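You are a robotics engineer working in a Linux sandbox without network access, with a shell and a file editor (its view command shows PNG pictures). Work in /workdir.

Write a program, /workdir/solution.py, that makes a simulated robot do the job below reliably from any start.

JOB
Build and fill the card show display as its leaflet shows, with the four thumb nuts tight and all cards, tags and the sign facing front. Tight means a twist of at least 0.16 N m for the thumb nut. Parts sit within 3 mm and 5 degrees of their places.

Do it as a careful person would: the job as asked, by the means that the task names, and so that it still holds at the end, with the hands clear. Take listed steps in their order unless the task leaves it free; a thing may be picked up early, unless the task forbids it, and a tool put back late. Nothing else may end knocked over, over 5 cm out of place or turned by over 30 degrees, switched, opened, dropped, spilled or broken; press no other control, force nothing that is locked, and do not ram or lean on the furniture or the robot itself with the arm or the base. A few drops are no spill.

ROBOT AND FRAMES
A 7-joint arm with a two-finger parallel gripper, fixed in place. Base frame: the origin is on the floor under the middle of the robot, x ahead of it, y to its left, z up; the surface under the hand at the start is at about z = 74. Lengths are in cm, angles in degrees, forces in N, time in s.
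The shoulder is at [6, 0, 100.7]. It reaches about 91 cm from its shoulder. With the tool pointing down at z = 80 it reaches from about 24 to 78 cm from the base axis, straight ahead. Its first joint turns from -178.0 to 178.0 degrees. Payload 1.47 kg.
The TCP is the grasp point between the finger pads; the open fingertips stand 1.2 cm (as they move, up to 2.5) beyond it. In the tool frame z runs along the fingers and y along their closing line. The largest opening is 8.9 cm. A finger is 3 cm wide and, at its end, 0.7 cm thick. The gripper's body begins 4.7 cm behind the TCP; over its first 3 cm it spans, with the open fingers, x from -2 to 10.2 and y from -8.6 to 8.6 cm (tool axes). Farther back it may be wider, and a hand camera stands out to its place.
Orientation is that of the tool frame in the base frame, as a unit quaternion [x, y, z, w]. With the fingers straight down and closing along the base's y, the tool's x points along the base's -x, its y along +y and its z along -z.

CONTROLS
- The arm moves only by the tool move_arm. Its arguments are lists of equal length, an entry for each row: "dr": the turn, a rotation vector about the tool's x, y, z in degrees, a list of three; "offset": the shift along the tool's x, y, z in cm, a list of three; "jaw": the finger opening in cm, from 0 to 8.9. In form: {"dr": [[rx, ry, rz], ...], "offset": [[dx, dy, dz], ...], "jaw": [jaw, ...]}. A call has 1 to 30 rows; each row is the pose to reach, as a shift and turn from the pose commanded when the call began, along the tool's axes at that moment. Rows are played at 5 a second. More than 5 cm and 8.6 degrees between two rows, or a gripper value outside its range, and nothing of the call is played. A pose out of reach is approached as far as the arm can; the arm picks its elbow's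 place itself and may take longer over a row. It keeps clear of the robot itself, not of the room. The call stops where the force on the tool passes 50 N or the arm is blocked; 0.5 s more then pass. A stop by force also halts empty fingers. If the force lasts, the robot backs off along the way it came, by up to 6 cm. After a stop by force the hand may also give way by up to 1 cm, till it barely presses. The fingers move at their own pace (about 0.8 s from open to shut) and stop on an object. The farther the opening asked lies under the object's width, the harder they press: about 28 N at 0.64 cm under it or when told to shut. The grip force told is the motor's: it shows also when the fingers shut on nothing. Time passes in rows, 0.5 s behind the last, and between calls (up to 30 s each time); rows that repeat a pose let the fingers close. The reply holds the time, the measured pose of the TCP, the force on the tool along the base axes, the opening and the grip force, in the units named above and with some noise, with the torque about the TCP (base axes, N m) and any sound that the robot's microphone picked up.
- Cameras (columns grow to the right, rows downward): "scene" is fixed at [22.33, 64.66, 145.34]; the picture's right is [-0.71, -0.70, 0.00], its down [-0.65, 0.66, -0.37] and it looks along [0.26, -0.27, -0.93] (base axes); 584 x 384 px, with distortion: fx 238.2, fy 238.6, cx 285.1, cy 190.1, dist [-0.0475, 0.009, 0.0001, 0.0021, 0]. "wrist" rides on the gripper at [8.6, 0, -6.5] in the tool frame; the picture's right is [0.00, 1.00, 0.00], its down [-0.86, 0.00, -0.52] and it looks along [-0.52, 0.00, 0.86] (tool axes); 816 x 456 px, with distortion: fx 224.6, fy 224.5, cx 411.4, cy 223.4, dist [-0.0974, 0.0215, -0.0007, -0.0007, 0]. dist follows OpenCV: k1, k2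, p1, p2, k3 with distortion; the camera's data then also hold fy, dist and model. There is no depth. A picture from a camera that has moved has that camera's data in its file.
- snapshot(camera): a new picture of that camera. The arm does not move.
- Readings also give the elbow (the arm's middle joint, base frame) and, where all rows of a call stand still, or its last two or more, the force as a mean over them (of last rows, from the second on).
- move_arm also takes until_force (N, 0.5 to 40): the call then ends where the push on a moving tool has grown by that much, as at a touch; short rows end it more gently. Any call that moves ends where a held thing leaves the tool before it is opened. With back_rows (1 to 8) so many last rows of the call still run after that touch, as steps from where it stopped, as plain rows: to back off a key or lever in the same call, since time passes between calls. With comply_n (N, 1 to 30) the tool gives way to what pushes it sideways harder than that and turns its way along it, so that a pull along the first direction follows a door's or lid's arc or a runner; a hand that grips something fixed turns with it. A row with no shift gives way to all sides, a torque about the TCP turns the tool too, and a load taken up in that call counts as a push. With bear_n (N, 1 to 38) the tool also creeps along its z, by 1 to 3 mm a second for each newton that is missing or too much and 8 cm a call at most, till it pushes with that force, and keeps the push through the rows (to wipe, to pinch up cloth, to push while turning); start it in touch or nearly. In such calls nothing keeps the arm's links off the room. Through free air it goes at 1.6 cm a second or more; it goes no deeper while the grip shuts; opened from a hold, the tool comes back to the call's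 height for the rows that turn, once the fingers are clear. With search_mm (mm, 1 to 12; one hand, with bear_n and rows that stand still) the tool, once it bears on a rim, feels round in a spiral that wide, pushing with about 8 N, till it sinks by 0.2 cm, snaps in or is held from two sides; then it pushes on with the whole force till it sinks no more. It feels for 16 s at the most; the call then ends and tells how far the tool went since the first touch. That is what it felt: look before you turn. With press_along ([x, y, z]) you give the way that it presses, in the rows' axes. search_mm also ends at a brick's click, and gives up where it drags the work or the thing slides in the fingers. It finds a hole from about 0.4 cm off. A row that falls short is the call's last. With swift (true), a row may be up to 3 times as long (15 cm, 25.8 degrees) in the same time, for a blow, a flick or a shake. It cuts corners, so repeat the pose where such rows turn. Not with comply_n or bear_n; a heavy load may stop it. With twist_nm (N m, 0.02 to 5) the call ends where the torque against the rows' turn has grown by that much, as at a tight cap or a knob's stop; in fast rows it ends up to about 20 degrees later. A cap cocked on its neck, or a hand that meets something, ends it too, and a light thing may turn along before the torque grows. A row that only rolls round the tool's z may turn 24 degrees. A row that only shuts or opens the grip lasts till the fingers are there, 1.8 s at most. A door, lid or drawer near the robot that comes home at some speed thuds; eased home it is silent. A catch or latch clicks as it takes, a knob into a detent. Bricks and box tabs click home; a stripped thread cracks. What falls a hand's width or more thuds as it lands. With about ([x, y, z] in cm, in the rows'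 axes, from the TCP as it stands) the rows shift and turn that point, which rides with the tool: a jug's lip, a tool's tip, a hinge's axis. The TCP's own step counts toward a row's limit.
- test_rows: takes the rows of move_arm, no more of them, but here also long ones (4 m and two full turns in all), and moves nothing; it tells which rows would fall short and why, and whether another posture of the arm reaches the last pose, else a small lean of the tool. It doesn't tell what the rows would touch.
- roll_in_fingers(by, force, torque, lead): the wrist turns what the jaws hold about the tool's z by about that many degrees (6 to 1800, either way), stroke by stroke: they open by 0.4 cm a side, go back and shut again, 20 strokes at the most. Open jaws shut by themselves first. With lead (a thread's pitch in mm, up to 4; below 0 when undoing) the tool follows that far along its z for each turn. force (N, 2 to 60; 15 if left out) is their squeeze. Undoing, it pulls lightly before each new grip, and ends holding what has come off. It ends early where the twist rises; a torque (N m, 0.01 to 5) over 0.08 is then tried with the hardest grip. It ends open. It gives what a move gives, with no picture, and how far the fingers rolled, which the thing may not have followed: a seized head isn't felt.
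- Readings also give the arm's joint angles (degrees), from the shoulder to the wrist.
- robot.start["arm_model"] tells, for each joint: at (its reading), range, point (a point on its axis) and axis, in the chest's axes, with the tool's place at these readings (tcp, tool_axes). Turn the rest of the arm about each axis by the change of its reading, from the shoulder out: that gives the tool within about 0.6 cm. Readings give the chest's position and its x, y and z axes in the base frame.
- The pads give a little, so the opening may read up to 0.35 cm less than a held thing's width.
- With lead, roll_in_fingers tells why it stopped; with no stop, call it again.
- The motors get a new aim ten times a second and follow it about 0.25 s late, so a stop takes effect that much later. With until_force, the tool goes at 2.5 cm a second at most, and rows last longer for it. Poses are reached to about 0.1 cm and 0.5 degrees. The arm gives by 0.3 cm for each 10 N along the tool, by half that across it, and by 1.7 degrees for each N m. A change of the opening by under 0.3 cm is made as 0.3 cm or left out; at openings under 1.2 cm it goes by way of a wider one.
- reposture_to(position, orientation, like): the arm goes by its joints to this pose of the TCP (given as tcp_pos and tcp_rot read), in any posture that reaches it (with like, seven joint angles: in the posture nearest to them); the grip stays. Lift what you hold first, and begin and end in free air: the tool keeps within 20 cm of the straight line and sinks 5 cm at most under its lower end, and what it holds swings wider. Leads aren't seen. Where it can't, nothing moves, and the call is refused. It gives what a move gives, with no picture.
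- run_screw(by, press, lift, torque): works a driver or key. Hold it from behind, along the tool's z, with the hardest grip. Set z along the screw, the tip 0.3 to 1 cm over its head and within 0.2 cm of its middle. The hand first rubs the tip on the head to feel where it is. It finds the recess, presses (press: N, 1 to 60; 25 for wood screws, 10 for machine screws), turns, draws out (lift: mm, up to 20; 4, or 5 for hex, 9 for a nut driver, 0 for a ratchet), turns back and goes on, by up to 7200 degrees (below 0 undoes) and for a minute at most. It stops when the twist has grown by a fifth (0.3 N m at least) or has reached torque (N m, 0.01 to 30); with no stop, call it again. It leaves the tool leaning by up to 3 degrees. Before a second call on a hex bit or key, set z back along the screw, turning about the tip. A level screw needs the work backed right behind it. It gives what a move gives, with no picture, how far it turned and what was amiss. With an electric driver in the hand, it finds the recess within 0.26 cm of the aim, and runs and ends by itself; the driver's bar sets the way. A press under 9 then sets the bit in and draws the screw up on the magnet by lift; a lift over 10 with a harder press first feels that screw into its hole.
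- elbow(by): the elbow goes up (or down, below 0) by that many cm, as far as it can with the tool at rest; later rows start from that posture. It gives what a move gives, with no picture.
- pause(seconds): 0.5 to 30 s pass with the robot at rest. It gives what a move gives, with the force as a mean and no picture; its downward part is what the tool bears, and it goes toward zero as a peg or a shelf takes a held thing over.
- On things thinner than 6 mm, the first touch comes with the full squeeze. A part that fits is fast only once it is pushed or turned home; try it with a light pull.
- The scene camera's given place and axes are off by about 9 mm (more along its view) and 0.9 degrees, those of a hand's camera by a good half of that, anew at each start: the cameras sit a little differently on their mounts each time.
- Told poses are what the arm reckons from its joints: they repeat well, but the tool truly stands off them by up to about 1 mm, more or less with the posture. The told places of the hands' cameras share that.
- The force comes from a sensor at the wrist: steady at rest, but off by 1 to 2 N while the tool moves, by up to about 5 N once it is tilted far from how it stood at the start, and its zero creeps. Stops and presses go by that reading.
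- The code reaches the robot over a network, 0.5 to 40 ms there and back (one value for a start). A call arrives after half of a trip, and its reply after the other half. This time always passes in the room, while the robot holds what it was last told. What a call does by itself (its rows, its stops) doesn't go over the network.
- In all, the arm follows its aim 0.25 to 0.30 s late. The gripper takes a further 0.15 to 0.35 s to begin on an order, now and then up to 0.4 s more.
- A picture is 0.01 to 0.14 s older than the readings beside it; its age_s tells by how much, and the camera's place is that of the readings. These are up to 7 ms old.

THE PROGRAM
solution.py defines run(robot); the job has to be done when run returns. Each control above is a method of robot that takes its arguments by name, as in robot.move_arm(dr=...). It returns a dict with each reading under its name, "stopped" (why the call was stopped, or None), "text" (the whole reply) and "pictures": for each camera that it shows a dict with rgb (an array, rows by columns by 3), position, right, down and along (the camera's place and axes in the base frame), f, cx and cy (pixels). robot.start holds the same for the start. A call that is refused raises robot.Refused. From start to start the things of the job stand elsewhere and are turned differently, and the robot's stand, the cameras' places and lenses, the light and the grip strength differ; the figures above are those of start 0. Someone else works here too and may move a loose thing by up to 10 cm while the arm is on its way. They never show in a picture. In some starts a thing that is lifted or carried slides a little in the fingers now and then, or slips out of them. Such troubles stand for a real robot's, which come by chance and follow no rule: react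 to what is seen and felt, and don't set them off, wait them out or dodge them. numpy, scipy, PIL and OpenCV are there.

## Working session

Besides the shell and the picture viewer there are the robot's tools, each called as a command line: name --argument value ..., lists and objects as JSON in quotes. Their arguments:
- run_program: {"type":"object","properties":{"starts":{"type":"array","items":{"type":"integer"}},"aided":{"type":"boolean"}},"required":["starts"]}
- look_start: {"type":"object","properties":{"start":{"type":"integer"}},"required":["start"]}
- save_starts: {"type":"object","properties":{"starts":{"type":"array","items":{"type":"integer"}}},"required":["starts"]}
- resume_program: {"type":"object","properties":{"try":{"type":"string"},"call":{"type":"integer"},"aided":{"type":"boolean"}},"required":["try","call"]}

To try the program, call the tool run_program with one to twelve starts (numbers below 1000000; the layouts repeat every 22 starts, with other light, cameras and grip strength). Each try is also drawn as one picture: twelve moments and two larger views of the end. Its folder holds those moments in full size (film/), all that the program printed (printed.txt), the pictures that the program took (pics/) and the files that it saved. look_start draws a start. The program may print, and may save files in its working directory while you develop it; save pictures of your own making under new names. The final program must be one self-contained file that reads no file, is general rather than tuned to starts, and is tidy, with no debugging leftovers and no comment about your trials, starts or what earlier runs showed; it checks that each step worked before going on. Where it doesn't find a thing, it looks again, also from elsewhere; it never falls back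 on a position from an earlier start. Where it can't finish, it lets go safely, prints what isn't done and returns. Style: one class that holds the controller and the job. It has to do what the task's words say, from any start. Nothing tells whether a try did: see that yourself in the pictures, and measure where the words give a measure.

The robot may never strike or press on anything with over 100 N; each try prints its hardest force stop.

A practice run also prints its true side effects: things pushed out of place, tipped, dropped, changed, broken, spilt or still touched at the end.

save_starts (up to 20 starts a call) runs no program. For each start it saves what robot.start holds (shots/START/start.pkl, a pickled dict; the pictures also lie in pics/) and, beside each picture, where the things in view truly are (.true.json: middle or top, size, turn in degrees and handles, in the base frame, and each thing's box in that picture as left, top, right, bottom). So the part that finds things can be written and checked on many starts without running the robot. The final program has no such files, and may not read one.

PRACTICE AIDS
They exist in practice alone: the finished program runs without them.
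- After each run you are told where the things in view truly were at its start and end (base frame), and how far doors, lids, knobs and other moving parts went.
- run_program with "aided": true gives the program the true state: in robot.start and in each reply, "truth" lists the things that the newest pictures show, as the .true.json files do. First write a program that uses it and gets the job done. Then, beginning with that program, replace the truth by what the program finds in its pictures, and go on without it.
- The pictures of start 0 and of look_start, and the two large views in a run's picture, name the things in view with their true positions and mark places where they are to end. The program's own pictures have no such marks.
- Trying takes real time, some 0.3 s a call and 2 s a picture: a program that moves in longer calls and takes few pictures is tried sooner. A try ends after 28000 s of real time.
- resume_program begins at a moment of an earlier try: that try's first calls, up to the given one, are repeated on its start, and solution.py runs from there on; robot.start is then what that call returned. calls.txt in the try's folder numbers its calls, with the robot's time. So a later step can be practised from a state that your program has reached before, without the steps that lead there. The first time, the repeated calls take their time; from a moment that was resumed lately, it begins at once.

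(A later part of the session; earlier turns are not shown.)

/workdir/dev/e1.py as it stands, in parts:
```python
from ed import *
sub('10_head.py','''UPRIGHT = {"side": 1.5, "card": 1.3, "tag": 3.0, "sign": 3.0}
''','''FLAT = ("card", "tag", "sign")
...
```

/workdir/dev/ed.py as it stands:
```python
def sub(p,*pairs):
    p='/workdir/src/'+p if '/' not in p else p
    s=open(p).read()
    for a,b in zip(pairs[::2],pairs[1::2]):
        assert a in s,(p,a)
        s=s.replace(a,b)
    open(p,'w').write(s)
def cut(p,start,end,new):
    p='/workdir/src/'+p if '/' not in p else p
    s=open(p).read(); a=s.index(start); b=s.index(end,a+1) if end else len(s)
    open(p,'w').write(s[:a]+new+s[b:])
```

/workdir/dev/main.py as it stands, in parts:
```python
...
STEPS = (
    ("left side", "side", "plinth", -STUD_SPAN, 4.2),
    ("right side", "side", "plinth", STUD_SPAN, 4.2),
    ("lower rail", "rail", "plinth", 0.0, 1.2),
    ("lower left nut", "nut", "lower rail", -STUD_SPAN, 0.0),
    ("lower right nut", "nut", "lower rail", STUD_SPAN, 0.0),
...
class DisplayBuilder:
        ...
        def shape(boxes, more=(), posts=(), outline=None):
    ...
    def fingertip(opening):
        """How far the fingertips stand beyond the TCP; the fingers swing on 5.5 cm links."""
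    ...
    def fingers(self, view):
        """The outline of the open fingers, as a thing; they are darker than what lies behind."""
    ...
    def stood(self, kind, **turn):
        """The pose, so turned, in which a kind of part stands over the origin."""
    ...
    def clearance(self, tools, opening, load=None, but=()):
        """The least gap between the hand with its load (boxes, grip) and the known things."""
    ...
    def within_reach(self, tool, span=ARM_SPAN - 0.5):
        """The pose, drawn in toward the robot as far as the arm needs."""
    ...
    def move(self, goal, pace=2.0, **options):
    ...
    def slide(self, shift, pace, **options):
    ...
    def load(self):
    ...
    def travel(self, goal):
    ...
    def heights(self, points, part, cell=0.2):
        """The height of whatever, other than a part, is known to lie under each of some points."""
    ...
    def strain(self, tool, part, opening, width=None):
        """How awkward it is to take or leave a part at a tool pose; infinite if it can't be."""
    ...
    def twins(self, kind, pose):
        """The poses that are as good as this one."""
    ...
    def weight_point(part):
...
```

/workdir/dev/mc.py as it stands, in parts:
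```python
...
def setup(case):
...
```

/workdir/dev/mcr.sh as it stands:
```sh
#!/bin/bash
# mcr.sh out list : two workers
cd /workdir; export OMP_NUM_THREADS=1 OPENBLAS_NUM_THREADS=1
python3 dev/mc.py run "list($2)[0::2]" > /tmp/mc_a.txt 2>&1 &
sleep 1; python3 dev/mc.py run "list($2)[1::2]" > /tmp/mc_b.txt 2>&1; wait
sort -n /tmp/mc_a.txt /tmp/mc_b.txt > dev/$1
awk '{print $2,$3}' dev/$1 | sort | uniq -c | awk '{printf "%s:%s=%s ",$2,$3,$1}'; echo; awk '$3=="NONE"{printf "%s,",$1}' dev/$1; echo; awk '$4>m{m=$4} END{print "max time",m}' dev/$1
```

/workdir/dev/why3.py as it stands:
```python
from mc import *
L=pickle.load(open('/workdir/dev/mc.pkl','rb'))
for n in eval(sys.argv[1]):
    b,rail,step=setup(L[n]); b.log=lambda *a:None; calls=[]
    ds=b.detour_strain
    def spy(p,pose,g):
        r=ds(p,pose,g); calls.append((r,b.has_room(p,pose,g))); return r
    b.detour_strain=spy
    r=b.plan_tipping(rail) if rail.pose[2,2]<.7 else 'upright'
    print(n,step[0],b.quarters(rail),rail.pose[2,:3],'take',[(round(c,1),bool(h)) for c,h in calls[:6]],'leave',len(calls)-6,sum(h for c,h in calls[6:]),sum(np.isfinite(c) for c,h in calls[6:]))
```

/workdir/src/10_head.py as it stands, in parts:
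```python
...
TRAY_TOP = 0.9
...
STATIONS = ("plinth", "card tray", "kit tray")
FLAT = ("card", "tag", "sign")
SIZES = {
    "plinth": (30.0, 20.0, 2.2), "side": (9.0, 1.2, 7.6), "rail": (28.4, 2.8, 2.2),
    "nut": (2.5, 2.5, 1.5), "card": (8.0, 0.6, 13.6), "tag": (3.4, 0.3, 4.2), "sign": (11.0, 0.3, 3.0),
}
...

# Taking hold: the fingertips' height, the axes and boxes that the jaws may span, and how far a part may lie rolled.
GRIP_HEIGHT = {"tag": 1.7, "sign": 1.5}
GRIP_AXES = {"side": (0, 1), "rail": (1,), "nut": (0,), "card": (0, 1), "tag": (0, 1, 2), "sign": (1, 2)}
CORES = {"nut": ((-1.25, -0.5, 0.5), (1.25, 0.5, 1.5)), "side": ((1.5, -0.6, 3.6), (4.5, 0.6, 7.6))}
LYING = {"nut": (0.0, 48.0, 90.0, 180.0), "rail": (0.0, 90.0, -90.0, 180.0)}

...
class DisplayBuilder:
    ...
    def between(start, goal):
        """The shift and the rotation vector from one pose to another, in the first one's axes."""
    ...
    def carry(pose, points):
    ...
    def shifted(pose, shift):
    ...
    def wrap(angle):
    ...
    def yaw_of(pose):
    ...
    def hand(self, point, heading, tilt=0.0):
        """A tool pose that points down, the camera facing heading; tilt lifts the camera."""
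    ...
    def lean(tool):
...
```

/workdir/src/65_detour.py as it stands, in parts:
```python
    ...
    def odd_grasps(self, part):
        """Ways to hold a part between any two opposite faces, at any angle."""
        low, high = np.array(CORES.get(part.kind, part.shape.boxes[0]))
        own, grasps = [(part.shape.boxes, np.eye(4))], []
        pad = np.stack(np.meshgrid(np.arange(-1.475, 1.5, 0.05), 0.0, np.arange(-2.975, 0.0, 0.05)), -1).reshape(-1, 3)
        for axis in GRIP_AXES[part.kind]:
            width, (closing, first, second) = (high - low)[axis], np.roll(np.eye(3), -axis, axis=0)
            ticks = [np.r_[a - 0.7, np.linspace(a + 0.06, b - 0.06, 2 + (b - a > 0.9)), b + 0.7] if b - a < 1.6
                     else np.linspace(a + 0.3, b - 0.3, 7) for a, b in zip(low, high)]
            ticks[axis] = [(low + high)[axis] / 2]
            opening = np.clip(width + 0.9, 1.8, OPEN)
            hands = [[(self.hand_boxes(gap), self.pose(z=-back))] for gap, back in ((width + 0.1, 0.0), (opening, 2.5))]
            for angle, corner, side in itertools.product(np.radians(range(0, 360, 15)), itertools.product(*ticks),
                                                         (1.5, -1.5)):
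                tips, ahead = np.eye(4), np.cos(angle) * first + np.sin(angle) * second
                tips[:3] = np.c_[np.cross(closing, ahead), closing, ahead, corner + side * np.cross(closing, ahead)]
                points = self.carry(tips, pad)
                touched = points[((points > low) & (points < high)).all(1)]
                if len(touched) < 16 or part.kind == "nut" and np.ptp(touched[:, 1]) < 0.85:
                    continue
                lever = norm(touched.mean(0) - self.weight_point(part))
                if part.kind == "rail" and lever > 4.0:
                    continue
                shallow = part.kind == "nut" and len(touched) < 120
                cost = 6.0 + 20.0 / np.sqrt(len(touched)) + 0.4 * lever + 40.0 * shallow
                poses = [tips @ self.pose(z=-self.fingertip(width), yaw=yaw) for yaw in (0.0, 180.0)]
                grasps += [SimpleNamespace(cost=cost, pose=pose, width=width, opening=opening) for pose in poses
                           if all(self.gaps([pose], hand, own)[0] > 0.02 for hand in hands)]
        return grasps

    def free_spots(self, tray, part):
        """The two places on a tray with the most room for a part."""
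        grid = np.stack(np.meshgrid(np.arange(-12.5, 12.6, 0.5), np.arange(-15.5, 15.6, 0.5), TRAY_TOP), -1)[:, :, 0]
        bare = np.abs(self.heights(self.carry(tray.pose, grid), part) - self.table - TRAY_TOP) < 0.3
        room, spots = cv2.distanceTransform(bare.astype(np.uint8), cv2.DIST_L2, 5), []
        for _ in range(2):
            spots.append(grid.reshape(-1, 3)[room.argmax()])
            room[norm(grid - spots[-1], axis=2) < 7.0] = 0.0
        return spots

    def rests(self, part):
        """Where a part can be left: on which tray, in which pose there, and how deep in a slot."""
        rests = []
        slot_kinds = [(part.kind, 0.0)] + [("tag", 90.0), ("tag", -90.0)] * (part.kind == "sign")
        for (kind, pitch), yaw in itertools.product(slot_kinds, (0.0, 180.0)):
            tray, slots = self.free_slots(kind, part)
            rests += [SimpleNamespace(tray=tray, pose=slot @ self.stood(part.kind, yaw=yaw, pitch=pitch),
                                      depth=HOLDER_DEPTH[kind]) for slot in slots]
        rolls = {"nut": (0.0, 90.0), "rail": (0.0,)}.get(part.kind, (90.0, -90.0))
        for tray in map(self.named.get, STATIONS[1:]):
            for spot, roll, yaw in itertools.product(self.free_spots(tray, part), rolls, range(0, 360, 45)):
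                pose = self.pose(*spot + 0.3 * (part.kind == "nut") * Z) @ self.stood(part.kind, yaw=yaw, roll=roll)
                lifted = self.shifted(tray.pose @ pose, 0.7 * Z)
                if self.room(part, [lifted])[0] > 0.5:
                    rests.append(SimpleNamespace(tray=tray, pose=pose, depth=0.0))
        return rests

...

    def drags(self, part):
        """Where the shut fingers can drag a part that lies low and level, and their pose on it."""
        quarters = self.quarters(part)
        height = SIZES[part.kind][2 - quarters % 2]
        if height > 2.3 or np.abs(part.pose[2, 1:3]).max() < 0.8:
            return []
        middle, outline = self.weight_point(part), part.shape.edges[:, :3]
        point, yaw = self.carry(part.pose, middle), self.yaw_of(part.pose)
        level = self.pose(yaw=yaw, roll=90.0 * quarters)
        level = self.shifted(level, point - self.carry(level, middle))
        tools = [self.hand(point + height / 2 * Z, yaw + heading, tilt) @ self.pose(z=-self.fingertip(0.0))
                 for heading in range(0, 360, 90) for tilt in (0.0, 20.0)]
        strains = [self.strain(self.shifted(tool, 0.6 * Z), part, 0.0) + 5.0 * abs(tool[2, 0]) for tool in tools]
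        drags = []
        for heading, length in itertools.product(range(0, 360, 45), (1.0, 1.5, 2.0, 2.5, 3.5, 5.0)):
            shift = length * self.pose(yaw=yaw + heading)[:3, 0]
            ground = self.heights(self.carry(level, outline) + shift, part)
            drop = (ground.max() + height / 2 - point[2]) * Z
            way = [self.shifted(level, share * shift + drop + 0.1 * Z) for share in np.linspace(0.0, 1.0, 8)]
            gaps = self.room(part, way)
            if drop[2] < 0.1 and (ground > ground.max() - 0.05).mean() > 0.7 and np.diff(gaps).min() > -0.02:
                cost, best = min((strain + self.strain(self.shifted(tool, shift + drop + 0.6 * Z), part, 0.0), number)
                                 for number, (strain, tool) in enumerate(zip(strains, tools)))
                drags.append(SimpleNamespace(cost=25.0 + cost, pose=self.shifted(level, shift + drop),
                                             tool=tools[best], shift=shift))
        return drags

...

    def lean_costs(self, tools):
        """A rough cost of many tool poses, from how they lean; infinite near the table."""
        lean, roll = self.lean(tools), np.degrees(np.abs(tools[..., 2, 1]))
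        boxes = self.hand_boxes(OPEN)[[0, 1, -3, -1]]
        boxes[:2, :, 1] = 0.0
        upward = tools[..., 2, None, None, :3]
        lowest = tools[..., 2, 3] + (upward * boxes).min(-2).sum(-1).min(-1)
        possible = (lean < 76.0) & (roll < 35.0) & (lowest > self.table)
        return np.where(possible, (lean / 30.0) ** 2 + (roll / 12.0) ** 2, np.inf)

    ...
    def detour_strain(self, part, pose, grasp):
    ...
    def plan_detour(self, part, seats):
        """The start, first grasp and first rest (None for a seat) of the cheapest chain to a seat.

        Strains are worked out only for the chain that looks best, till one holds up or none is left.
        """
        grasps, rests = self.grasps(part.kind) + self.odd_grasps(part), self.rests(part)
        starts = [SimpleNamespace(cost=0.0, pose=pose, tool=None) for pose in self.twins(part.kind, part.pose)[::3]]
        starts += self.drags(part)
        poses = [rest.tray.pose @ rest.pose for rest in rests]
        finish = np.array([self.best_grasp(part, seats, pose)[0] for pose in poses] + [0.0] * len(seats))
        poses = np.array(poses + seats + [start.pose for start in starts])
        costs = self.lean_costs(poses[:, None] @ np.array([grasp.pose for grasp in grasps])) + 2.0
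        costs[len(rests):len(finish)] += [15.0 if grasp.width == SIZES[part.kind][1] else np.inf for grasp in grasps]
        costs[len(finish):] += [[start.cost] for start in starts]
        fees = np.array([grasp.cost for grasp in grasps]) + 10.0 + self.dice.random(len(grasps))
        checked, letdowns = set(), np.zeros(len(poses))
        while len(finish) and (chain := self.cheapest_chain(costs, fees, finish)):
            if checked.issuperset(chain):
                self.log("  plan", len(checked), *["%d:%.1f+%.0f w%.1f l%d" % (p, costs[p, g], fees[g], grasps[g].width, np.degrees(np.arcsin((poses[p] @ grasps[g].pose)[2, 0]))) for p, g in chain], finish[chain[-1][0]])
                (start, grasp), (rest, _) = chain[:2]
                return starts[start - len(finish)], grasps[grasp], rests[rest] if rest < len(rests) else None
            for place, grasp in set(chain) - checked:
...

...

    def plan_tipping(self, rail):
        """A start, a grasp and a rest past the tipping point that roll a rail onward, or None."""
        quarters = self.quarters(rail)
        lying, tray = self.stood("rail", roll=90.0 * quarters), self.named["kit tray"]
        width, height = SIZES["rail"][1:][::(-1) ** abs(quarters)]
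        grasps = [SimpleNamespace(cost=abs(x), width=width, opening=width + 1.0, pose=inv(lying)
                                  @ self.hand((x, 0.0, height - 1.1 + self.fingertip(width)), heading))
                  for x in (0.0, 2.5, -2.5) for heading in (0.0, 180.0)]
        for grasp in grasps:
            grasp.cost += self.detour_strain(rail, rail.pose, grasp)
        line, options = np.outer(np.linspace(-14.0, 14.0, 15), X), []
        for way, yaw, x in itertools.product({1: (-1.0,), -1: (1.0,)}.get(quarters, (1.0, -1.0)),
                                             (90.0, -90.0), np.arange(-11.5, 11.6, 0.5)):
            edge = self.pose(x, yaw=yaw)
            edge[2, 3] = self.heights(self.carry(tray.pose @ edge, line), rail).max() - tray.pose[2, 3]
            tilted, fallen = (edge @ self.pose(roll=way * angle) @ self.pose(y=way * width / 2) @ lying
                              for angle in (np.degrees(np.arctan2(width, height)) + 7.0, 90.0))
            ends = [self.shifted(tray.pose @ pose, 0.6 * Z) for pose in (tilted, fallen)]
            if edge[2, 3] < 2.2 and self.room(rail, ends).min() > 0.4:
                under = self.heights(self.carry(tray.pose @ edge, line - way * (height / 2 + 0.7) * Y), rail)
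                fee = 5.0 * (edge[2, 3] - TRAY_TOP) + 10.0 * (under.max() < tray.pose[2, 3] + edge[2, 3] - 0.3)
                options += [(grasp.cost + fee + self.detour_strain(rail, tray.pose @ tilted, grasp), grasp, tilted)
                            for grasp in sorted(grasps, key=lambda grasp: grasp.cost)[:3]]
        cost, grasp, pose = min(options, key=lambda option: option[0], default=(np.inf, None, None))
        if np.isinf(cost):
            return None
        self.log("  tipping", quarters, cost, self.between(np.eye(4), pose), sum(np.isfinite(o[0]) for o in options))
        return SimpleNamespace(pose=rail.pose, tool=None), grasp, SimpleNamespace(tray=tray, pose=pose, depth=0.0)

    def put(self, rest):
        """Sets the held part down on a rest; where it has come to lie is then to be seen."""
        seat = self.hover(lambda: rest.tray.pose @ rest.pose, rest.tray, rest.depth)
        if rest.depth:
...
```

View /workdir/view/a.png

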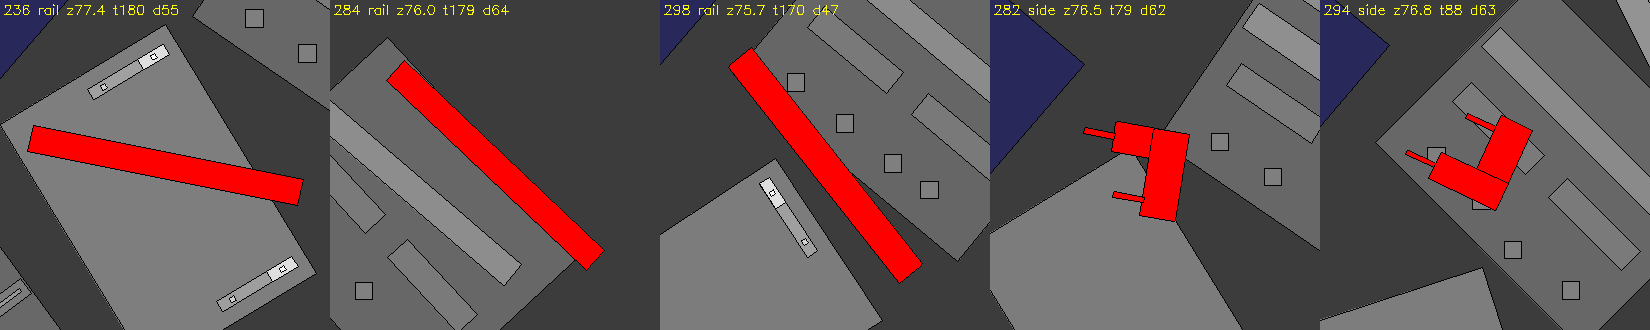

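```bash
cd /workdir; cp -r src dev/src_045; cat > /tmp/e.py <<'E'
import sys; sys.path.insert(0,'/workdir/dev')
from ed import *
sub('10_head.py',
'''GRIP_AXES = {"side": (0, 1), "rail": (1,), "nut": (0,), "card": (0, 1), "tag": (0, 1, 2), "sign": (1, 2)}
CORES = {"nut": ((-1.25, -0.5, 0.5), (1.25, 0.5, 1.5)), "side": ((1.5, -0.6, 3.6), (4.5, 0.6, 7.6))}
''','''GRIP_AXES = {"side": (0, 1), "rail": (1,), "nut": (0, 2), "card": (0, 1), "tag": (0, 1, 2), "sign": (1, 2)}
CORES = {
    ("nut", 0): ((-1.25, -0.5, 0.5), (1.25, 0.5, 1.5)), ("nut", 2): ((-0.55, -0.55, 0.0), (0.55, 0.55, 1.5)),
    ("side", 0): ((1.5, -0.6, 3.6), (4.5, 0.6, 7.6)), ("side", 1): ((1.5, -0.6, 3.6), (4.5, 0.6, 7.6)),
}
''')
sub('65_detour.py',
'''        low, high = np.array(CORES.get(part.kind, part.shape.boxes[0]))
''','',
'''            width, (closing, first, second) =''','''            low, high = np.array(CORES.get((part.kind, axis), part.shape.boxes[0]))
            width, (closing, first, second) =''')
cut('65_detour.py','    def free_spots','    def rests','''    def free_spots(self, tray, part):
        """The two places on a tray or the plinth with the most room for a part."""
        x, y, top = tray.shape.boxes[0, 1]
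        grid = np.stack(np.meshgrid(np.arange(-x - 0.5, x + 1.0, 0.5), np.arange(-y - 0.5, y + 1.0, 0.5), top), -1)
        grid = grid[:, :, 0]
        bare = np.abs(self.heights(self.carry(tray.pose, grid), part) - self.table - top) < 0.3
        room, spots = cv2.distanceTransform(bare.astype(np.uint8), cv2.DIST_L2, 5), []
        for _ in range(2):
            spots.append(grid.reshape(-1, 3)[room.argmax()])
            room[norm(grid - spots[-1], axis=2) < 7.0] = 0.0
        return spots

''')
sub('65_detour.py','for tray in map(self.named.get, STATIONS[1:]):','for tray in map(self.named.get, STATIONS if part.kind == "side" else STATIONS[1:]):')
cut('65_detour.py','    def drags','    def lean_costs','''    def margin(self, point):
        """How far a point is inside the outline round the plinth and the trays, where the table is sure to be."""
        outline = np.vstack([self.carry(t.pose, t.shape.edges[:, :3]) for t in map(self.named.get, STATIONS)])
        return cv2.pointPolygonTest(cv2.convexHull(outline[:, :2].astype(np.float32)), tuple(point[:2].tolist()), True)

    def pressing_tools(self, part, point):
        """Costs and free poses of the shut hand on a point, best first; a leaning hand presses with its corner."""
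        square, options = self.yaw_of(self.named["plinth"].pose), []
        for heading, tilt in itertools.product(range(0, 360, 30), (0.0, 15.0, -15.0, 30.0, -30.0)):
            tool = self.hand(point, square + heading, tilt) @ self.pose(1.3 * np.sign(tilt), 0.0, -self.fingertip(0.0))
            options.append((abs(tilt) / 5.0 + self.strain(self.shifted(tool, 0.3 * Z), part, 0.0), tool))
        return sorted((option for option in options if np.isfinite(option[0])), key=lambda option: option[0])

    def drags(self, part):
        """Where the shut fingers can drag a part that lies low and level, and their pose on it."""
        quarters = self.quarters(part)
        height = SIZES[part.kind][2 - quarters % 2]
        if height > 2.5 or np.abs(part.pose[2, 1:3]).max() < 0.8:
            return []
        middle, outline = self.weight_point(part), part.shape.edges[:, :3]
        point = self.carry(part.pose, middle)
        level = self.pose(yaw=self.yaw_of(part.pose), roll=90.0 * quarters)
        level = self.shifted(level, point - self.carry(level, middle))
        tools, drags = self.pressing_tools(part, point + height / 2 * Z), []
        for heading, length in itertools.product(np.arange(0.0, 360.0, 22.5), (1.0, 1.7, 2.5, 3.5, 5.0, 7.5, 11.0)):
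            shift = length * (self.named["plinth"].pose @ self.pose(yaw=heading))[:3, 0]
            ground = self.heights(self.carry(level, outline) + shift, part)
            drop = (ground.max() + height / 2 - point[2]) * Z
            if (drop[2] > 0.1 or (ground > ground.max() - 0.05).mean() < 0.7
                    or self.margin(point + shift) < min(1.5, self.margin(point))):
                continue
            way = np.outer(np.linspace(0.0, 1.0, 8), shift)
            gaps = self.room(part, [self.shifted(level, step + drop + 0.1 * Z) for step in way])
            if (gaps < np.minimum(0.0, np.maximum.accumulate(gaps)) - 0.05).any():
                continue
            for cost, tool in tools:
                cost += self.strain(self.shifted(tool, shift + drop + 0.3 * Z), part, 0.0)
                passing = [self.shifted(tool, step + 0.3 * Z) for step in way]
                if np.isfinite(cost) and self.clearance(passing, 0.0, but=[part]).min() > 0.15:
                    drags.append(SimpleNamespace(cost=25.0 + cost + 0.3 * length, tool=tool, shift=shift,
                                                 pose=self.shifted(level, shift + drop)))
                    break
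        return drags

    def drag(self, part, way):
        """Drags a lying part into the open with the shut fingers."""
        self.jaw = 0.0
        self.travel(way.tool @ self.pose(z=-4.0))
        if self.move(self.shifted(way.tool, 0.8 * Z), 0.4, until_force=3.0):
            raise RuntimeError("the fingers met something")
        if not self.slide(-1.8 * Z, 0.1, until_force=3.0):
            raise RuntimeError("it isn't felt where it is seen")
        self.slide(way.shift, 0.25, bear_n=3.5, press_along=(-self.aim[2, :3]).tolist())
        self.log("  dragged", way.shift, self.lean(way.tool), self.between(self.shifted(way.tool, way.shift), self.tool()), *self.fm())
        self.move(self.within_reach(self.aim @ self.pose(z=-4.0)), 1.0)
        part.pose, self.lost = way.pose, part

''')
sub('65_detour.py','for pose in self.twins(part.kind, part.pose)[::3]]','for pose in self.twins(part.kind, part.pose)]')
cut('65_detour.py','    def plan_tipping','    def put','''    def plan_tipping(self, rail):
        """A start, a grasp and a rest past the tipping point that roll a rail onward, or None."""
        quarters = self.quarters(rail)
        lying = self.stood("rail", roll=90.0 * quarters)
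        width, height = SIZES["rail"][1:][::(-1) ** abs(quarters)]
        grasps = [SimpleNamespace(cost=abs(x), width=width, opening=width + 1.0, pose=inv(lying)
                                  @ self.hand((x, 0.0, height - 1.1 + self.fingertip(width)), heading))
                  for x in (0.0, 2.5, -2.5) for heading in (0.0, 180.0)]
        for grasp in grasps:
            grasp.cost += self.detour_strain(rail, rail.pose, grasp)
        line, options = np.outer(np.linspace(-14.0, 14.0, 15), X), []
        edges = [(self.named[name], self.pose(yaw=along + yaw) @ self.pose(y=y))
                 for name, along, reach in (("kit tray", 90.0, 11.5), ("plinth", 0.0, 7.5))
                 for yaw in (0.0, 180.0) for y in np.arange(-reach, reach + 0.1, 0.5)]
        for way, (tray, edge) in itertools.product({1: (-1.0,), -1: (1.0,)}.get(quarters, (1.0, -1.0)), edges):
            edge = self.shifted(edge, (self.heights(self.carry(tray.pose @ edge, line), rail).max() - self.table) * Z)
            tilted, fallen = (edge @ self.pose(roll=way * angle) @ self.pose(y=way * width / 2) @ lying
                              for angle in (np.degrees(np.arctan2(width, height)) + 7.0, 90.0))
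            ends = [self.shifted(tray.pose @ pose, 0.6 * Z) for pose in (tilted, fallen)]
            if edge[2, 3] < 2.4 and self.room(rail, ends).min() > 0.4:
                under = self.heights(self.carry(tray.pose @ edge, line - way * (height / 2 + 0.7) * Y), rail)
                fee = 5.0 * (edge[2, 3] - TRAY_TOP) + 10.0 * (under.max() < self.table + edge[2, 3] - 0.3)
                rest = SimpleNamespace(tray=tray, pose=tilted, depth=0.0)
                options += [(grasp.cost + fee + self.detour_strain(rail, tray.pose @ tilted, grasp), grasp, rest)
                            for grasp in sorted(grasps, key=lambda grasp: grasp.cost)[:3]]
        cost, grasp, rest = min(options, key=lambda option: option[0], default=(np.inf, None, None))
        if np.isinf(cost):
            return None
        self.log("  tipping", quarters, cost, rest.tray.name, self.between(np.eye(4), rest.pose), sum(np.isfinite(o[0]) for o in options))
        return SimpleNamespace(pose=rail.pose, tool=None), grasp, rest

''')
E
python3 /tmp/e.py; cat /tmp/bash_jobs.1000/ce64a0f811ee/stdout; time dev/mcr.sh mc1.txt "[0,1,3,54,64,79,121,131,147,187,190,197,236,282,284,294,298]"; cat dev/mc1.txt
```

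```text
card:detour=84 card:drag=4 card:room=8 nut:NONE=4 nut:detour=37 nut:drag=1 nut:usual=37 rail:NONE=5 rail:detour=15 rail:usual=14 side:NONE=4 side:detour=30 sign:NONE=2 sign:detour=20 tag:NONE=2 tag:detour=35 
0,1,3,54,64,79,121,131,147,187,190,197,236,282,284,294,298,
max time 38
nut:NONE=2 nut:detour=2 rail:NONE=3 rail:detour=2 side:detour=4 sign:NONE=1 sign:drag=1 tag:NONE=1 tag:drag=1 
0,121,147,187,236,284,298,
max time 32
0 tag NONE 11
1 nut detour 11
3 tag drag 32
54 side detour 7
64 rail detour 1
79 side detour 10
121 sign NONE 10
131 sign drag 14
147 nut NONE 27
187 nut NONE 13
190 nut detour 13
197 rail detour 1
236 rail NONE 1
282 side detour 7
284 rail NONE 1
294 side detour 4
298 rail NONE 1
real	1m36.894s
user	2m40.288s
sys	0m0.980s
```

```bash
cd /workdir; export OMP_NUM_THREADS=1; cat > dev/why4.py <<'E'
from mc import *
L=pickle.load(open('/workdir/dev/mc.pkl','rb'))
for n in eval(sys.argv[1]):
    b,part,step=setup(L[n]); b.log=lambda *a:None
    q=b.quarters(part); h=SIZES[part.kind][2-q%2]; pt=b.carry(part.pose,b.weight_point(part))
    T=b.pressing_tools(part,pt+h/2*Z); D=b.drags(part)
    print(n,part.kind,'tools',len(T),[(round(c),int(b.lean(t))) for c,t in T[:5]],'margin',b.margin(pt),'room',b.room(part,[b.shifted(part.pose,.1*Z)]),'drags',[np.round(d.shift@b.named['plinth'].pose[:3,:2],1).tolist() for d in D], b.between(b.named['plinth'].pose,b.pose(*pt))[:3])
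E
python3 dev/why4.py "[0,121,147,187]"; python3 dev/why3.py "[236,284]"
```

```text
0 tag tools 9 [(2, 0), (2, 0), (4, 0), (6, 15), (7, 0)] margin 12.423519199357804 room [0.06] drags [[0.0, 1.7], [0.0, 2.5], [-0.0, -1.0], [-0.0, -1.7], [-0.0, -2.5]] [-17.18  -2.23   0.12]
121 sign tools 13 [(4, 15), (4, 15), (5, 14), (5, 15), (6, 30)] margin 3.513676517106346 room [0.09] drags [[1.2, 1.2], [1.8, 1.8], [2.5, 2.5], [0.4, 0.9], [0.7, 1.6], [0.0, 1.0], [0.0, 1.7], [-0.4, 0.9], [-0.7, 1.6], [-0.7, 0.7]] [-29.29   4.19   1.61]
147 nut tools 3 [(6, 14), (12, 30), (12, 29)] margin 14.026509270661254 room [0.1] drags [[0.4, 0.9], [0.0, 1.0], [0.0, 1.7], [0.0, 2.5], [0.0, 5.0], [0.0, 7.5], [-0.0, -1.0], [-0.0, -1.7], [-0.0, -2.5], [-0.0, -3.5], [-0.0, -5.0], [-0.0, -7.5], [-0.0, -11.0], [0.4, -0.9]] [16.46 -0.55  0.73]
187 nut tools 0 [] margin 10.338461040663601 room [0.28] drags [] [10.28  5.16  3.14]
236 lower rail 2 [ 0.  0. -1.] take [(np.float64(0.7), True), (np.float64(0.2), True), (np.float64(0.7), True), (np.float64(0.2), True), (np.float64(0.7), True), (np.float64(0.2), True)] leave 336 0 0
284 lower rail 2 [ 0.  0. -1.] take [(np.float64(0.7), True), (np.float64(0.2), True), (np.float64(0.7), True), (np.float64(0.2), True), (np.float64(0.7), True), (np.float64(0.2), True)] leave 318 0 0
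```

```bash
cd /workdir; export OMP_NUM_THREADS=1; cat > /tmp/a.py <<'E'
import sys; sys.path.insert(0,'/workdir/dev')
from mc import *
L=pickle.load(open('/workdir/dev/mc.pkl','rb'))
for n,c in enumerate(L):
    if STEPS[c[1]][1]=='rail' and c[3][2,2]<.7:
        b,rail,step=setup(c); print(n,end=' '); r=b.plan_tipping(rail)
        if r is None: print(b.quarters(rail),'none')
E
python3 /tmp/a.py
```

```text
39   tipping -1 9.98 kit tray [ -2.51   0.     3.02 -35.05 -35.05  84.96] 6
64   tipping 2 9.65 kit tray [ -7.84   0.     4.72 -91.53 -91.53  51.62] 32
87   tipping -1 6.94 kit tray [ -2.51   0.     3.07 -35.05 -35.05  84.96] 16
90   tipping -2 9.93 kit tray [ -1.34   0.     4.42 -91.53 -91.53  51.62] 67
92   tipping -1 5.94 kit tray [ -2.01   0.     3.02 -35.05 -35.05  84.96] 67
97   tipping -1 0.06 kit tray [  8.49  -0.     1.84 -35.05 -35.05  84.96] 80
98   tipping -1 7.05 kit tray [ -1.49   0.     2.94 -35.05  35.05 -84.96] 7
150   tipping 1 0.04 kit tray [10.51 -0.    1.82 35.05 35.05 84.96] 133
159   tipping -1 -0.04 kit tray [  4.99  -0.     1.82 -35.05 -35.05  84.96] 81
167   tipping 1 0.5 kit tray [10.51 -0.    1.84 35.05 35.05 84.96] 124
175   tipping 2 7.88 kit tray [-8.66  0.    4.73 91.53 91.53 51.62] 58
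188   tipping 1 0.12 kit tray [ 4.01 -0.    1.82 35.05 35.05 84.96] 73
197   tipping -2 18.88 kit tray [ -5.84   0.     4.72 -91.53 -91.53  51.62] 16
209   tipping 1 7.09 plinth [ -0.    -4.49   3.18   0.    68.65 166.39] 46
228   tipping 2 19.03 kit tray [ -4.66   0.     4.42 -91.53  91.53 -51.62] 6
229   tipping 2 9.91 kit tray [-2.16  0.    4.36 91.53 91.53 51.62] 33
236 2 none
284 2 none
286   tipping 1 2.33 kit tray [  8.49  -0.     1.84  35.05 -35.05 -84.96] 64
298 2 none
```

```bash
cd /workdir; export OMP_NUM_THREADS=1; cat > /tmp/e.py <<'E'
import sys; sys.path.insert(0,'/workdir/dev')
from ed import *
sub('65_detour.py',
'''            edge = self.shifted(edge, (self.heights(self.carry(tray.pose @ edge, line), rail).max() - self.table) * Z)
''','''            top = self.heights(self.carry(tray.pose @ edge, line), rail).max()
            edge = self.shifted(edge, (top - tray.pose[2, 3]) * Z)
''','under.max() < self.table + edge[2, 3] - 0.3','under.max() < top - 0.3',
'''                if len(touched) < 16 or part.kind == "nut" and np.ptp(touched[:, 1]) < 0.85:
                    continue
''','''                if len(touched) < 16 or part.kind == "nut" and np.ptp(touched[:, across]) < 1.7 * high[across]:
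                    continue
''',
'''            ticks[axis] = [(low + high)[axis] / 2]
''','''            ticks[axis], across = [(low + high)[axis] / 2], int(axis == 0)
''')
sub('10_head.py','"nut": (0, 2), "card"','"nut": (0, 1, 2), "card"',
'''    ("nut", 0): ((-1.25, -0.5, 0.5), (1.25, 0.5, 1.5)), ("nut", 2): ((-0.55, -0.55, 0.0), (0.55, 0.55, 1.5)),
    ("side", 0): ((1.5, -0.6, 3.6), (4.5, 0.6, 7.6)), ("side", 1): ((1.5, -0.6, 3.6), (4.5, 0.6, 7.6)),
''','''    ("nut", 0): ((-1.25, -0.5, 0.5), (1.25, 0.5, 1.5)),
    ("nut", 1): ((-0.35, -0.8, 0.0), (0.35, 0.8, 0.5)),
    ("nut", 2): ((-0.55, -0.55, 0.0), (0.55, 0.55, 1.5)),
    ("side", 0): ((1.5, -0.6, 3.6), (4.5, 0.6, 7.6)),
    ("side", 1): ((1.5, -0.6, 3.6), (4.5, 0.6, 7.6)),
''')
cut('65_detour.py','    def pressing_tools','    def lean_costs','''    def pressing_tools(self, part, point):
        """Costs and free poses of the shut hand on a point, best first; a leaning hand presses with its rim."""
        square, options = self.yaw_of(self.named["plinth"].pose), []
        leans = [(pitch, 0.0) for pitch in (0.0, 15.0, -15.0, 30.0, -30.0)] + [(0.0, 20.0), (0.0, -20.0)]
        for heading, (pitch, roll) in itertools.product(range(0, 360, 30), leans):
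            tool = (self.hand(point, square + heading, pitch) @ self.pose(roll=roll)
                    @ self.pose(1.3 * np.sign(pitch), -0.7 * np.sign(roll), -self.fingertip(0.0)))
            options.append((self.lean(tool) / 5.0 + self.strain(self.shifted(tool, 0.3 * Z), part, 0.0), tool))
        return sorted((option for option in options if np.isfinite(option[0])), key=lambda option: option[0])

    def drag_moves(self, part, point):
        """Costs and stepwise motions of drags that stay on the table; some turn the part square to the plinth."""
        plinth, moves = self.named["plinth"].pose, []
        askew = self.wrap(4.0 * (self.yaw_of(plinth) - self.yaw_of(part.pose))) / 4.0
        turns = [0.0] + [askew] * (part.kind in FLAT and abs(askew) > 5.0)
        for turn, heading, length in itertools.product(turns, np.arange(0.0, 360.0, 22.5), DRAG_LENGTHS):
            shift = length * (plinth @ self.pose(yaw=heading))[:3, 0]
            if self.margin(point + shift) >= min(1.5, self.margin(point)):
                moves.append((25.0 + 0.3 * length + 0.2 * abs(turn), np.array([
                    self.pose(*point + share * shift, share * turn) @ self.pose(*-point)
                    for share in np.linspace(0.0, 1.0, 8)])))
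        return moves

    def drags(self, part):
        """Where the shut fingers can drag a part that lies low and level, and their first and last pose."""
        quarters = self.quarters(part)
        height = SIZES[part.kind][2 - quarters % 2]
        if height > 2.5 or np.abs(part.pose[2, 1:3]).max() < 0.8:
            return []
        middle, outline = self.weight_point(part), part.shape.edges[:, :3]
        point = self.carry(part.pose, middle)
        level = self.pose(yaw=self.yaw_of(part.pose), roll=90.0 * quarters)
        level = self.shifted(level, point - self.carry(level, middle))
        tools, drags = self.pressing_tools(part, point + height / 2 * Z), []
        for fee, way in self.drag_moves(part, point):
            ground = self.heights(self.carry(way[-1] @ level, outline), part)
            drop = ground.max() + height / 2 - point[2]
            if drop > 0.1 or (ground > ground.max() - 0.05).mean() < 0.7:
                continue
            gaps = self.room(part, self.pose(z=drop + 0.1) @ way @ level)
            if (gaps < np.minimum(0.0, np.maximum.accumulate(gaps)) - 0.05).any():
                continue
            for cost, tool in tools:
                if self.clearance(self.pose(z=0.3) @ way @ tool, 0.0, but=[part]).min() > 0.15:
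                    cost += self.strain(self.pose(z=drop + 0.3) @ way[-1] @ tool, part, 0.0)
                    if np.isfinite(cost):
                        drags.append(SimpleNamespace(cost=fee + cost, tool=tool, motion=way[-1],
                                                     pose=self.pose(z=drop) @ way[-1] @ level))
                        break
        return drags

    def drag(self, part, way):
        """Drags a lying part into the open with the shut fingers."""
        self.jaw = 0.0
        self.travel(way.tool @ self.pose(z=-4.0))
        if self.move(self.shifted(way.tool, 0.8 * Z), 0.4, until_force=3.0):
            raise RuntimeError("the fingers met something")
        if not self.slide(-1.8 * Z, 0.1, until_force=3.0):
            raise RuntimeError("it isn't felt where it is seen")
        self.move(way.motion @ self.aim, 0.25, bear_n=3.5, press_along=(-self.aim[2, :3]).tolist())
        self.log("  dragged", self.between(way.tool, way.motion @ way.tool), self.lean(way.tool), self.between(way.motion @ way.tool, self.tool()), *self.fm())
        self.move(self.within_reach(self.aim @ self.pose(z=-4.0)), 1.0)
        part.pose, self.lost = way.pose, part

''')
sub('10_head.py','''LYING = {''','''DRAG_LENGTHS = (0.4, 1.0, 1.7, 2.5, 3.5, 5.0, 7.5, 11.0)
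LYING = {''',"# Taking hold: the fingertips' height, the axes and boxes that the jaws may span, and how far a part may lie rolled.","# Taking hold: the fingertips' height, the axes and boxes that the jaws may span, drags, and how a part may lie rolled.")
E
python3 /tmp/e.py; cat > /tmp/a.py <<'E'
import sys; sys.path.insert(0,'/workdir/dev')
from mc import *
L=pickle.load(open('/workdir/dev/mc.pkl','rb'))
b,part,step=setup(L[0])
for p,r in ((15,0),(-15,0),(0,20),(0,-20)):
    tool=b.hand(np.zeros(3),0,p)@b.pose(roll=r)@b.pose(1.3*np.sign(p),-.7*np.sign(r),-b.fingertip(0))
    C=b.carry(tool,np.array([(x,y,b.fingertip(0)) for x in(-1.5,1.5) for y in (-.85,.85)])); print(p,r,C[np.argsort(C[:,2])[:2]].tolist())
E
python3 /tmp/a.py | sed 's/\(\.[0-9][0-9]\)[0-9]*/\1/g'; time dev/mcr.sh mc1.txt "[0,1,3,121,131,147,187,190,236,284,298]"; cat dev/mc1.txt
```

```text
15 0 [[0.19, -0.85, -0.05], [0.19, 0.85, -0.05]]
-15 0 [[-0.19, 0.85, -0.05], [-0.19, -0.85, -0.05]]
0 20 [[-1.49, 0.14, -0.05], [1.49, 0.14, -0.05]]
0 -20 [[-1.49, -0.14, -0.05], [1.49, -0.14, -0.05]]
:=12 "/workdir/dev/main.py",:line=8 "/workdir/dev/mc.py",:line=4 (most:recent=2 +=:self.drags(part)=2 =:[0.0]=2 =:self.plan_tipping(part)=2 b.fetch(step):=2 can't:multiply=2 fee,:way=2 nut:detour=1 o=outcome(L[n]);:print(n,STEPS[L[n][1]][1],o,'%.0f'%(time.time()-t),flush=True)=2 

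max time sequence
                                                  ~~~~~~~~~~~~~~~~^^^^^^^^^^^^^
                                                  ~~~~~~~~~~~~~~~~^^^^^^^^^^^^^
                     ~~~~~~~^^^^^^
                     ~~~~~~~^^^^^^
                    ~~~~~~~~^~~~~~~~~~~~~~~~~~~~~~~~~~~~~~~~~~~~~~~~~~
                    ~~~~~~~~^~~~~~~~~~~~~~~~~~~~~~~~~~~~~~~~~~~~~~~~~~
                    ~~~~~~~~~~~~~~~^^^^^^^^^^^^^
                    ~~~~~~~~~~~~~~~^^^^^^^^^^^^^
              ~~~~~~~~~~^^^^^^
              ~~~~~~~~~~^^^^^^
         ~~~~~~~^^^^^^
         ~~~~~~~^^^^^^
    for fee, way in self.drag_moves(part, point):
    for fee, way in self.drag_moves(part, point):
    plan = self.plan_tipping(part) if rolled else self.plan_detour(part, seats)
    plan = self.plan_tipping(part) if rolled else self.plan_detour(part, seats)
    starts += self.drags(part)
    starts += self.drags(part)
    t=time.time(); o=outcome(L[n]); print(n,STEPS[L[n][1]][1],o,'%.0f'%(time.time()-t),flush=True)
    t=time.time(); o=outcome(L[n]); print(n,STEPS[L[n][1]][1],o,'%.0f'%(time.time()-t),flush=True)
    try: b.fetch(step)
    try: b.fetch(step)
    turns = [0.0] + [askew] * (part.kind in FLAT and abs(askew) > 5.0)
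    turns = [0.0] + [askew] * (part.kind in FLAT and abs(askew) > 5.0)
  File "/workdir/dev/main.py", line 1980, in drag_moves
  File "/workdir/dev/main.py", line 1980, in drag_moves
  File "/workdir/dev/main.py", line 2000, in drags
  File "/workdir/dev/main.py", line 2000, in drags
  File "/workdir/dev/main.py", line 2077, in plan_detour
  File "/workdir/dev/main.py", line 2077, in plan_detour
  File "/workdir/dev/main.py", line 2201, in fetch
  File "/workdir/dev/main.py", line 2201, in fetch
  File "/workdir/dev/mc.py", line 59, in outcome
  File "/workdir/dev/mc.py", line 59, in outcome
  File "/workdir/dev/mc.py", line 80, in <module>
  File "/workdir/dev/mc.py", line 80, in <module>
Traceback (most recent call last):
Traceback (most recent call last):
TypeError: can't multiply sequence by non-int of type 'numpy.bool'
TypeError: can't multiply sequence by non-int of type 'numpy.bool'
1 nut detour 12
real	0m15.243s
user	0m17.137s
sys	0m0.306s
```

```bash
cd /workdir; export OMP_NUM_THREADS=1; python3 - <<'E'
import sys; sys.path.insert(0,'/workdir/dev')
from ed import *
sub('65_detour.py','turns = [0.0] + [askew] * (part.kind in FLAT and abs(askew) > 5.0)','turns = (0.0, askew) if part.kind in FLAT and abs(askew) > 5.0 else (0.0,)')
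E
time dev/mcr.sh mc1.txt "[0,1,3,121,131,147,187,190,236,284,298]"; cat dev/mc1.txt | head -20
```

```text
nut:NONE=2 nut:detour=2 rail:NONE=3 sign:drag=2 tag:drag=2 
147,187,236,284,298,
max time 41
0 tag drag 41
1 nut detour 12
3 tag drag 23
121 sign drag 13
131 sign drag 15
147 nut NONE 29
187 nut NONE 15
190 nut detour 13
236 rail NONE 1
284 rail NONE 1
298 rail NONE 1
real	1m37.472s
user	2m42.194s
sys	0m0.991s
```

```bash
cd /workdir; export OMP_NUM_THREADS=1; sed -i 's/np.round(d.shift@/np.round((d.pose-part.pose)[:3,3]@/' dev/why4.py; python3 dev/why4.py "[147,187]"; python3 dev/why.py "[147,187]";  python3 dev/why2.py "[147,187]"
```

```text
147 nut tools 3 [(6, 14), (12, 30), (12, 29)] margin 14.026509270661254 room [0.1] drags [[0.4, -0.0], [0.4, 0.2], [0.3, 0.3], [0.2, 0.4], [0.4, 0.9], [0.0, 1.0], [-0.0, 1.7], [-0.0, 2.5], [0.0, 5.0], [0.0, 7.5], [-0.0, -0.4], [-0.0, -1.0], [0.0, -1.7], [0.0, -2.5], [-0.0, -3.5], [-0.0, -5.0], [-0.0, -7.5], [-0.0, -11.0], [0.2, -0.4], [0.4, -0.9], [0.3, -0.3], [0.4, -0.2]] [16.46 -0.55  0.73]
187 nut tools 0 [] margin 10.338461040663601 room [0.28] drags [] [10.28  5.16  3.14]
147 nut
   -0.25 [-0.15  0.68  1.43] w 2.5 lean 0 (np.float64(-0.152623946932815), 7, 'lower rail') inf [ 24.51  31.36  -0.   107.66  -0.    40.97  49.08]
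   -0.25 [-0.15  0.68  1.43] w 2.5 lean 0 (np.float64(-0.15262394693281678), 6, 'lower rail') inf [  24.5    31.35   -0.    107.68   -0.     40.96 -130.93]
   -0.29 [-0.19  0.68  0.99] w 2.5 lean 0 (np.float64(-0.18717670241937268), 1, 'kit tray') inf [  24.5    31.86   -0.    107.72   -0.     40.42 -130.93]
   -0.29 [-0.19  0.68  0.99] w 2.5 lean 0 (np.float64(-0.18717670241937268), 0, 'kit tray') inf [ 24.51  31.87  -0.   107.69  -0.    40.43  49.08]
187 nut
   -0.45 [-0.35 -0.06  1.26] w 2.5 lean 0 (np.float64(-0.34956334772033726), 3, 'lower rail') inf [ -15.62   14.3    -0.    131.91   -0.     33.78 -103.2 ]
   -0.45 [-0.35 -0.07  1.62] w 2.5 lean 0 (np.float64(-0.35440605453876217), 3, 'lower rail') inf [ -15.62   13.7    -0.    131.83   -0.     34.47 -103.2 ]
   -0.46 [-0.36 -0.07  1.62] w 2.5 lean 0 (np.float64(-0.3592487613571871), 3, 'lower rail') inf [ -15.62   13.09   -0.    131.73   -0.     35.17 -103.2 ]
   -0.47 [-0.37  0.01  2.84] w 2.5 lean 14 (np.float64(-0.3665113406867653), 4, 'lower rail') inf [-10.47  13.34  -0.01 133.2  -27.03  34.32 104.5 ]Traceback (most recent call last):
  File "/workdir/dev/why.py", line 12, in <module>
    print(n,step[0],'grasps',len(G),'lean-ok',a,'room',r,'ok',len(ok),'| rests',len(R),'slots',sum(x.depth>0 for x in R),'finish',sum(fin),'| drags',len(D),sum(np.isfinite(d.cost) for d in D),[ (round(norm(d.shift),1)) for d in D if np.isfinite(d.cost)][:12],flush=True)
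                                                                                                                                                                                                              ^^^^^^^
AttributeError: 'types.SimpleNamespace' object has no attribute 'shift'
```

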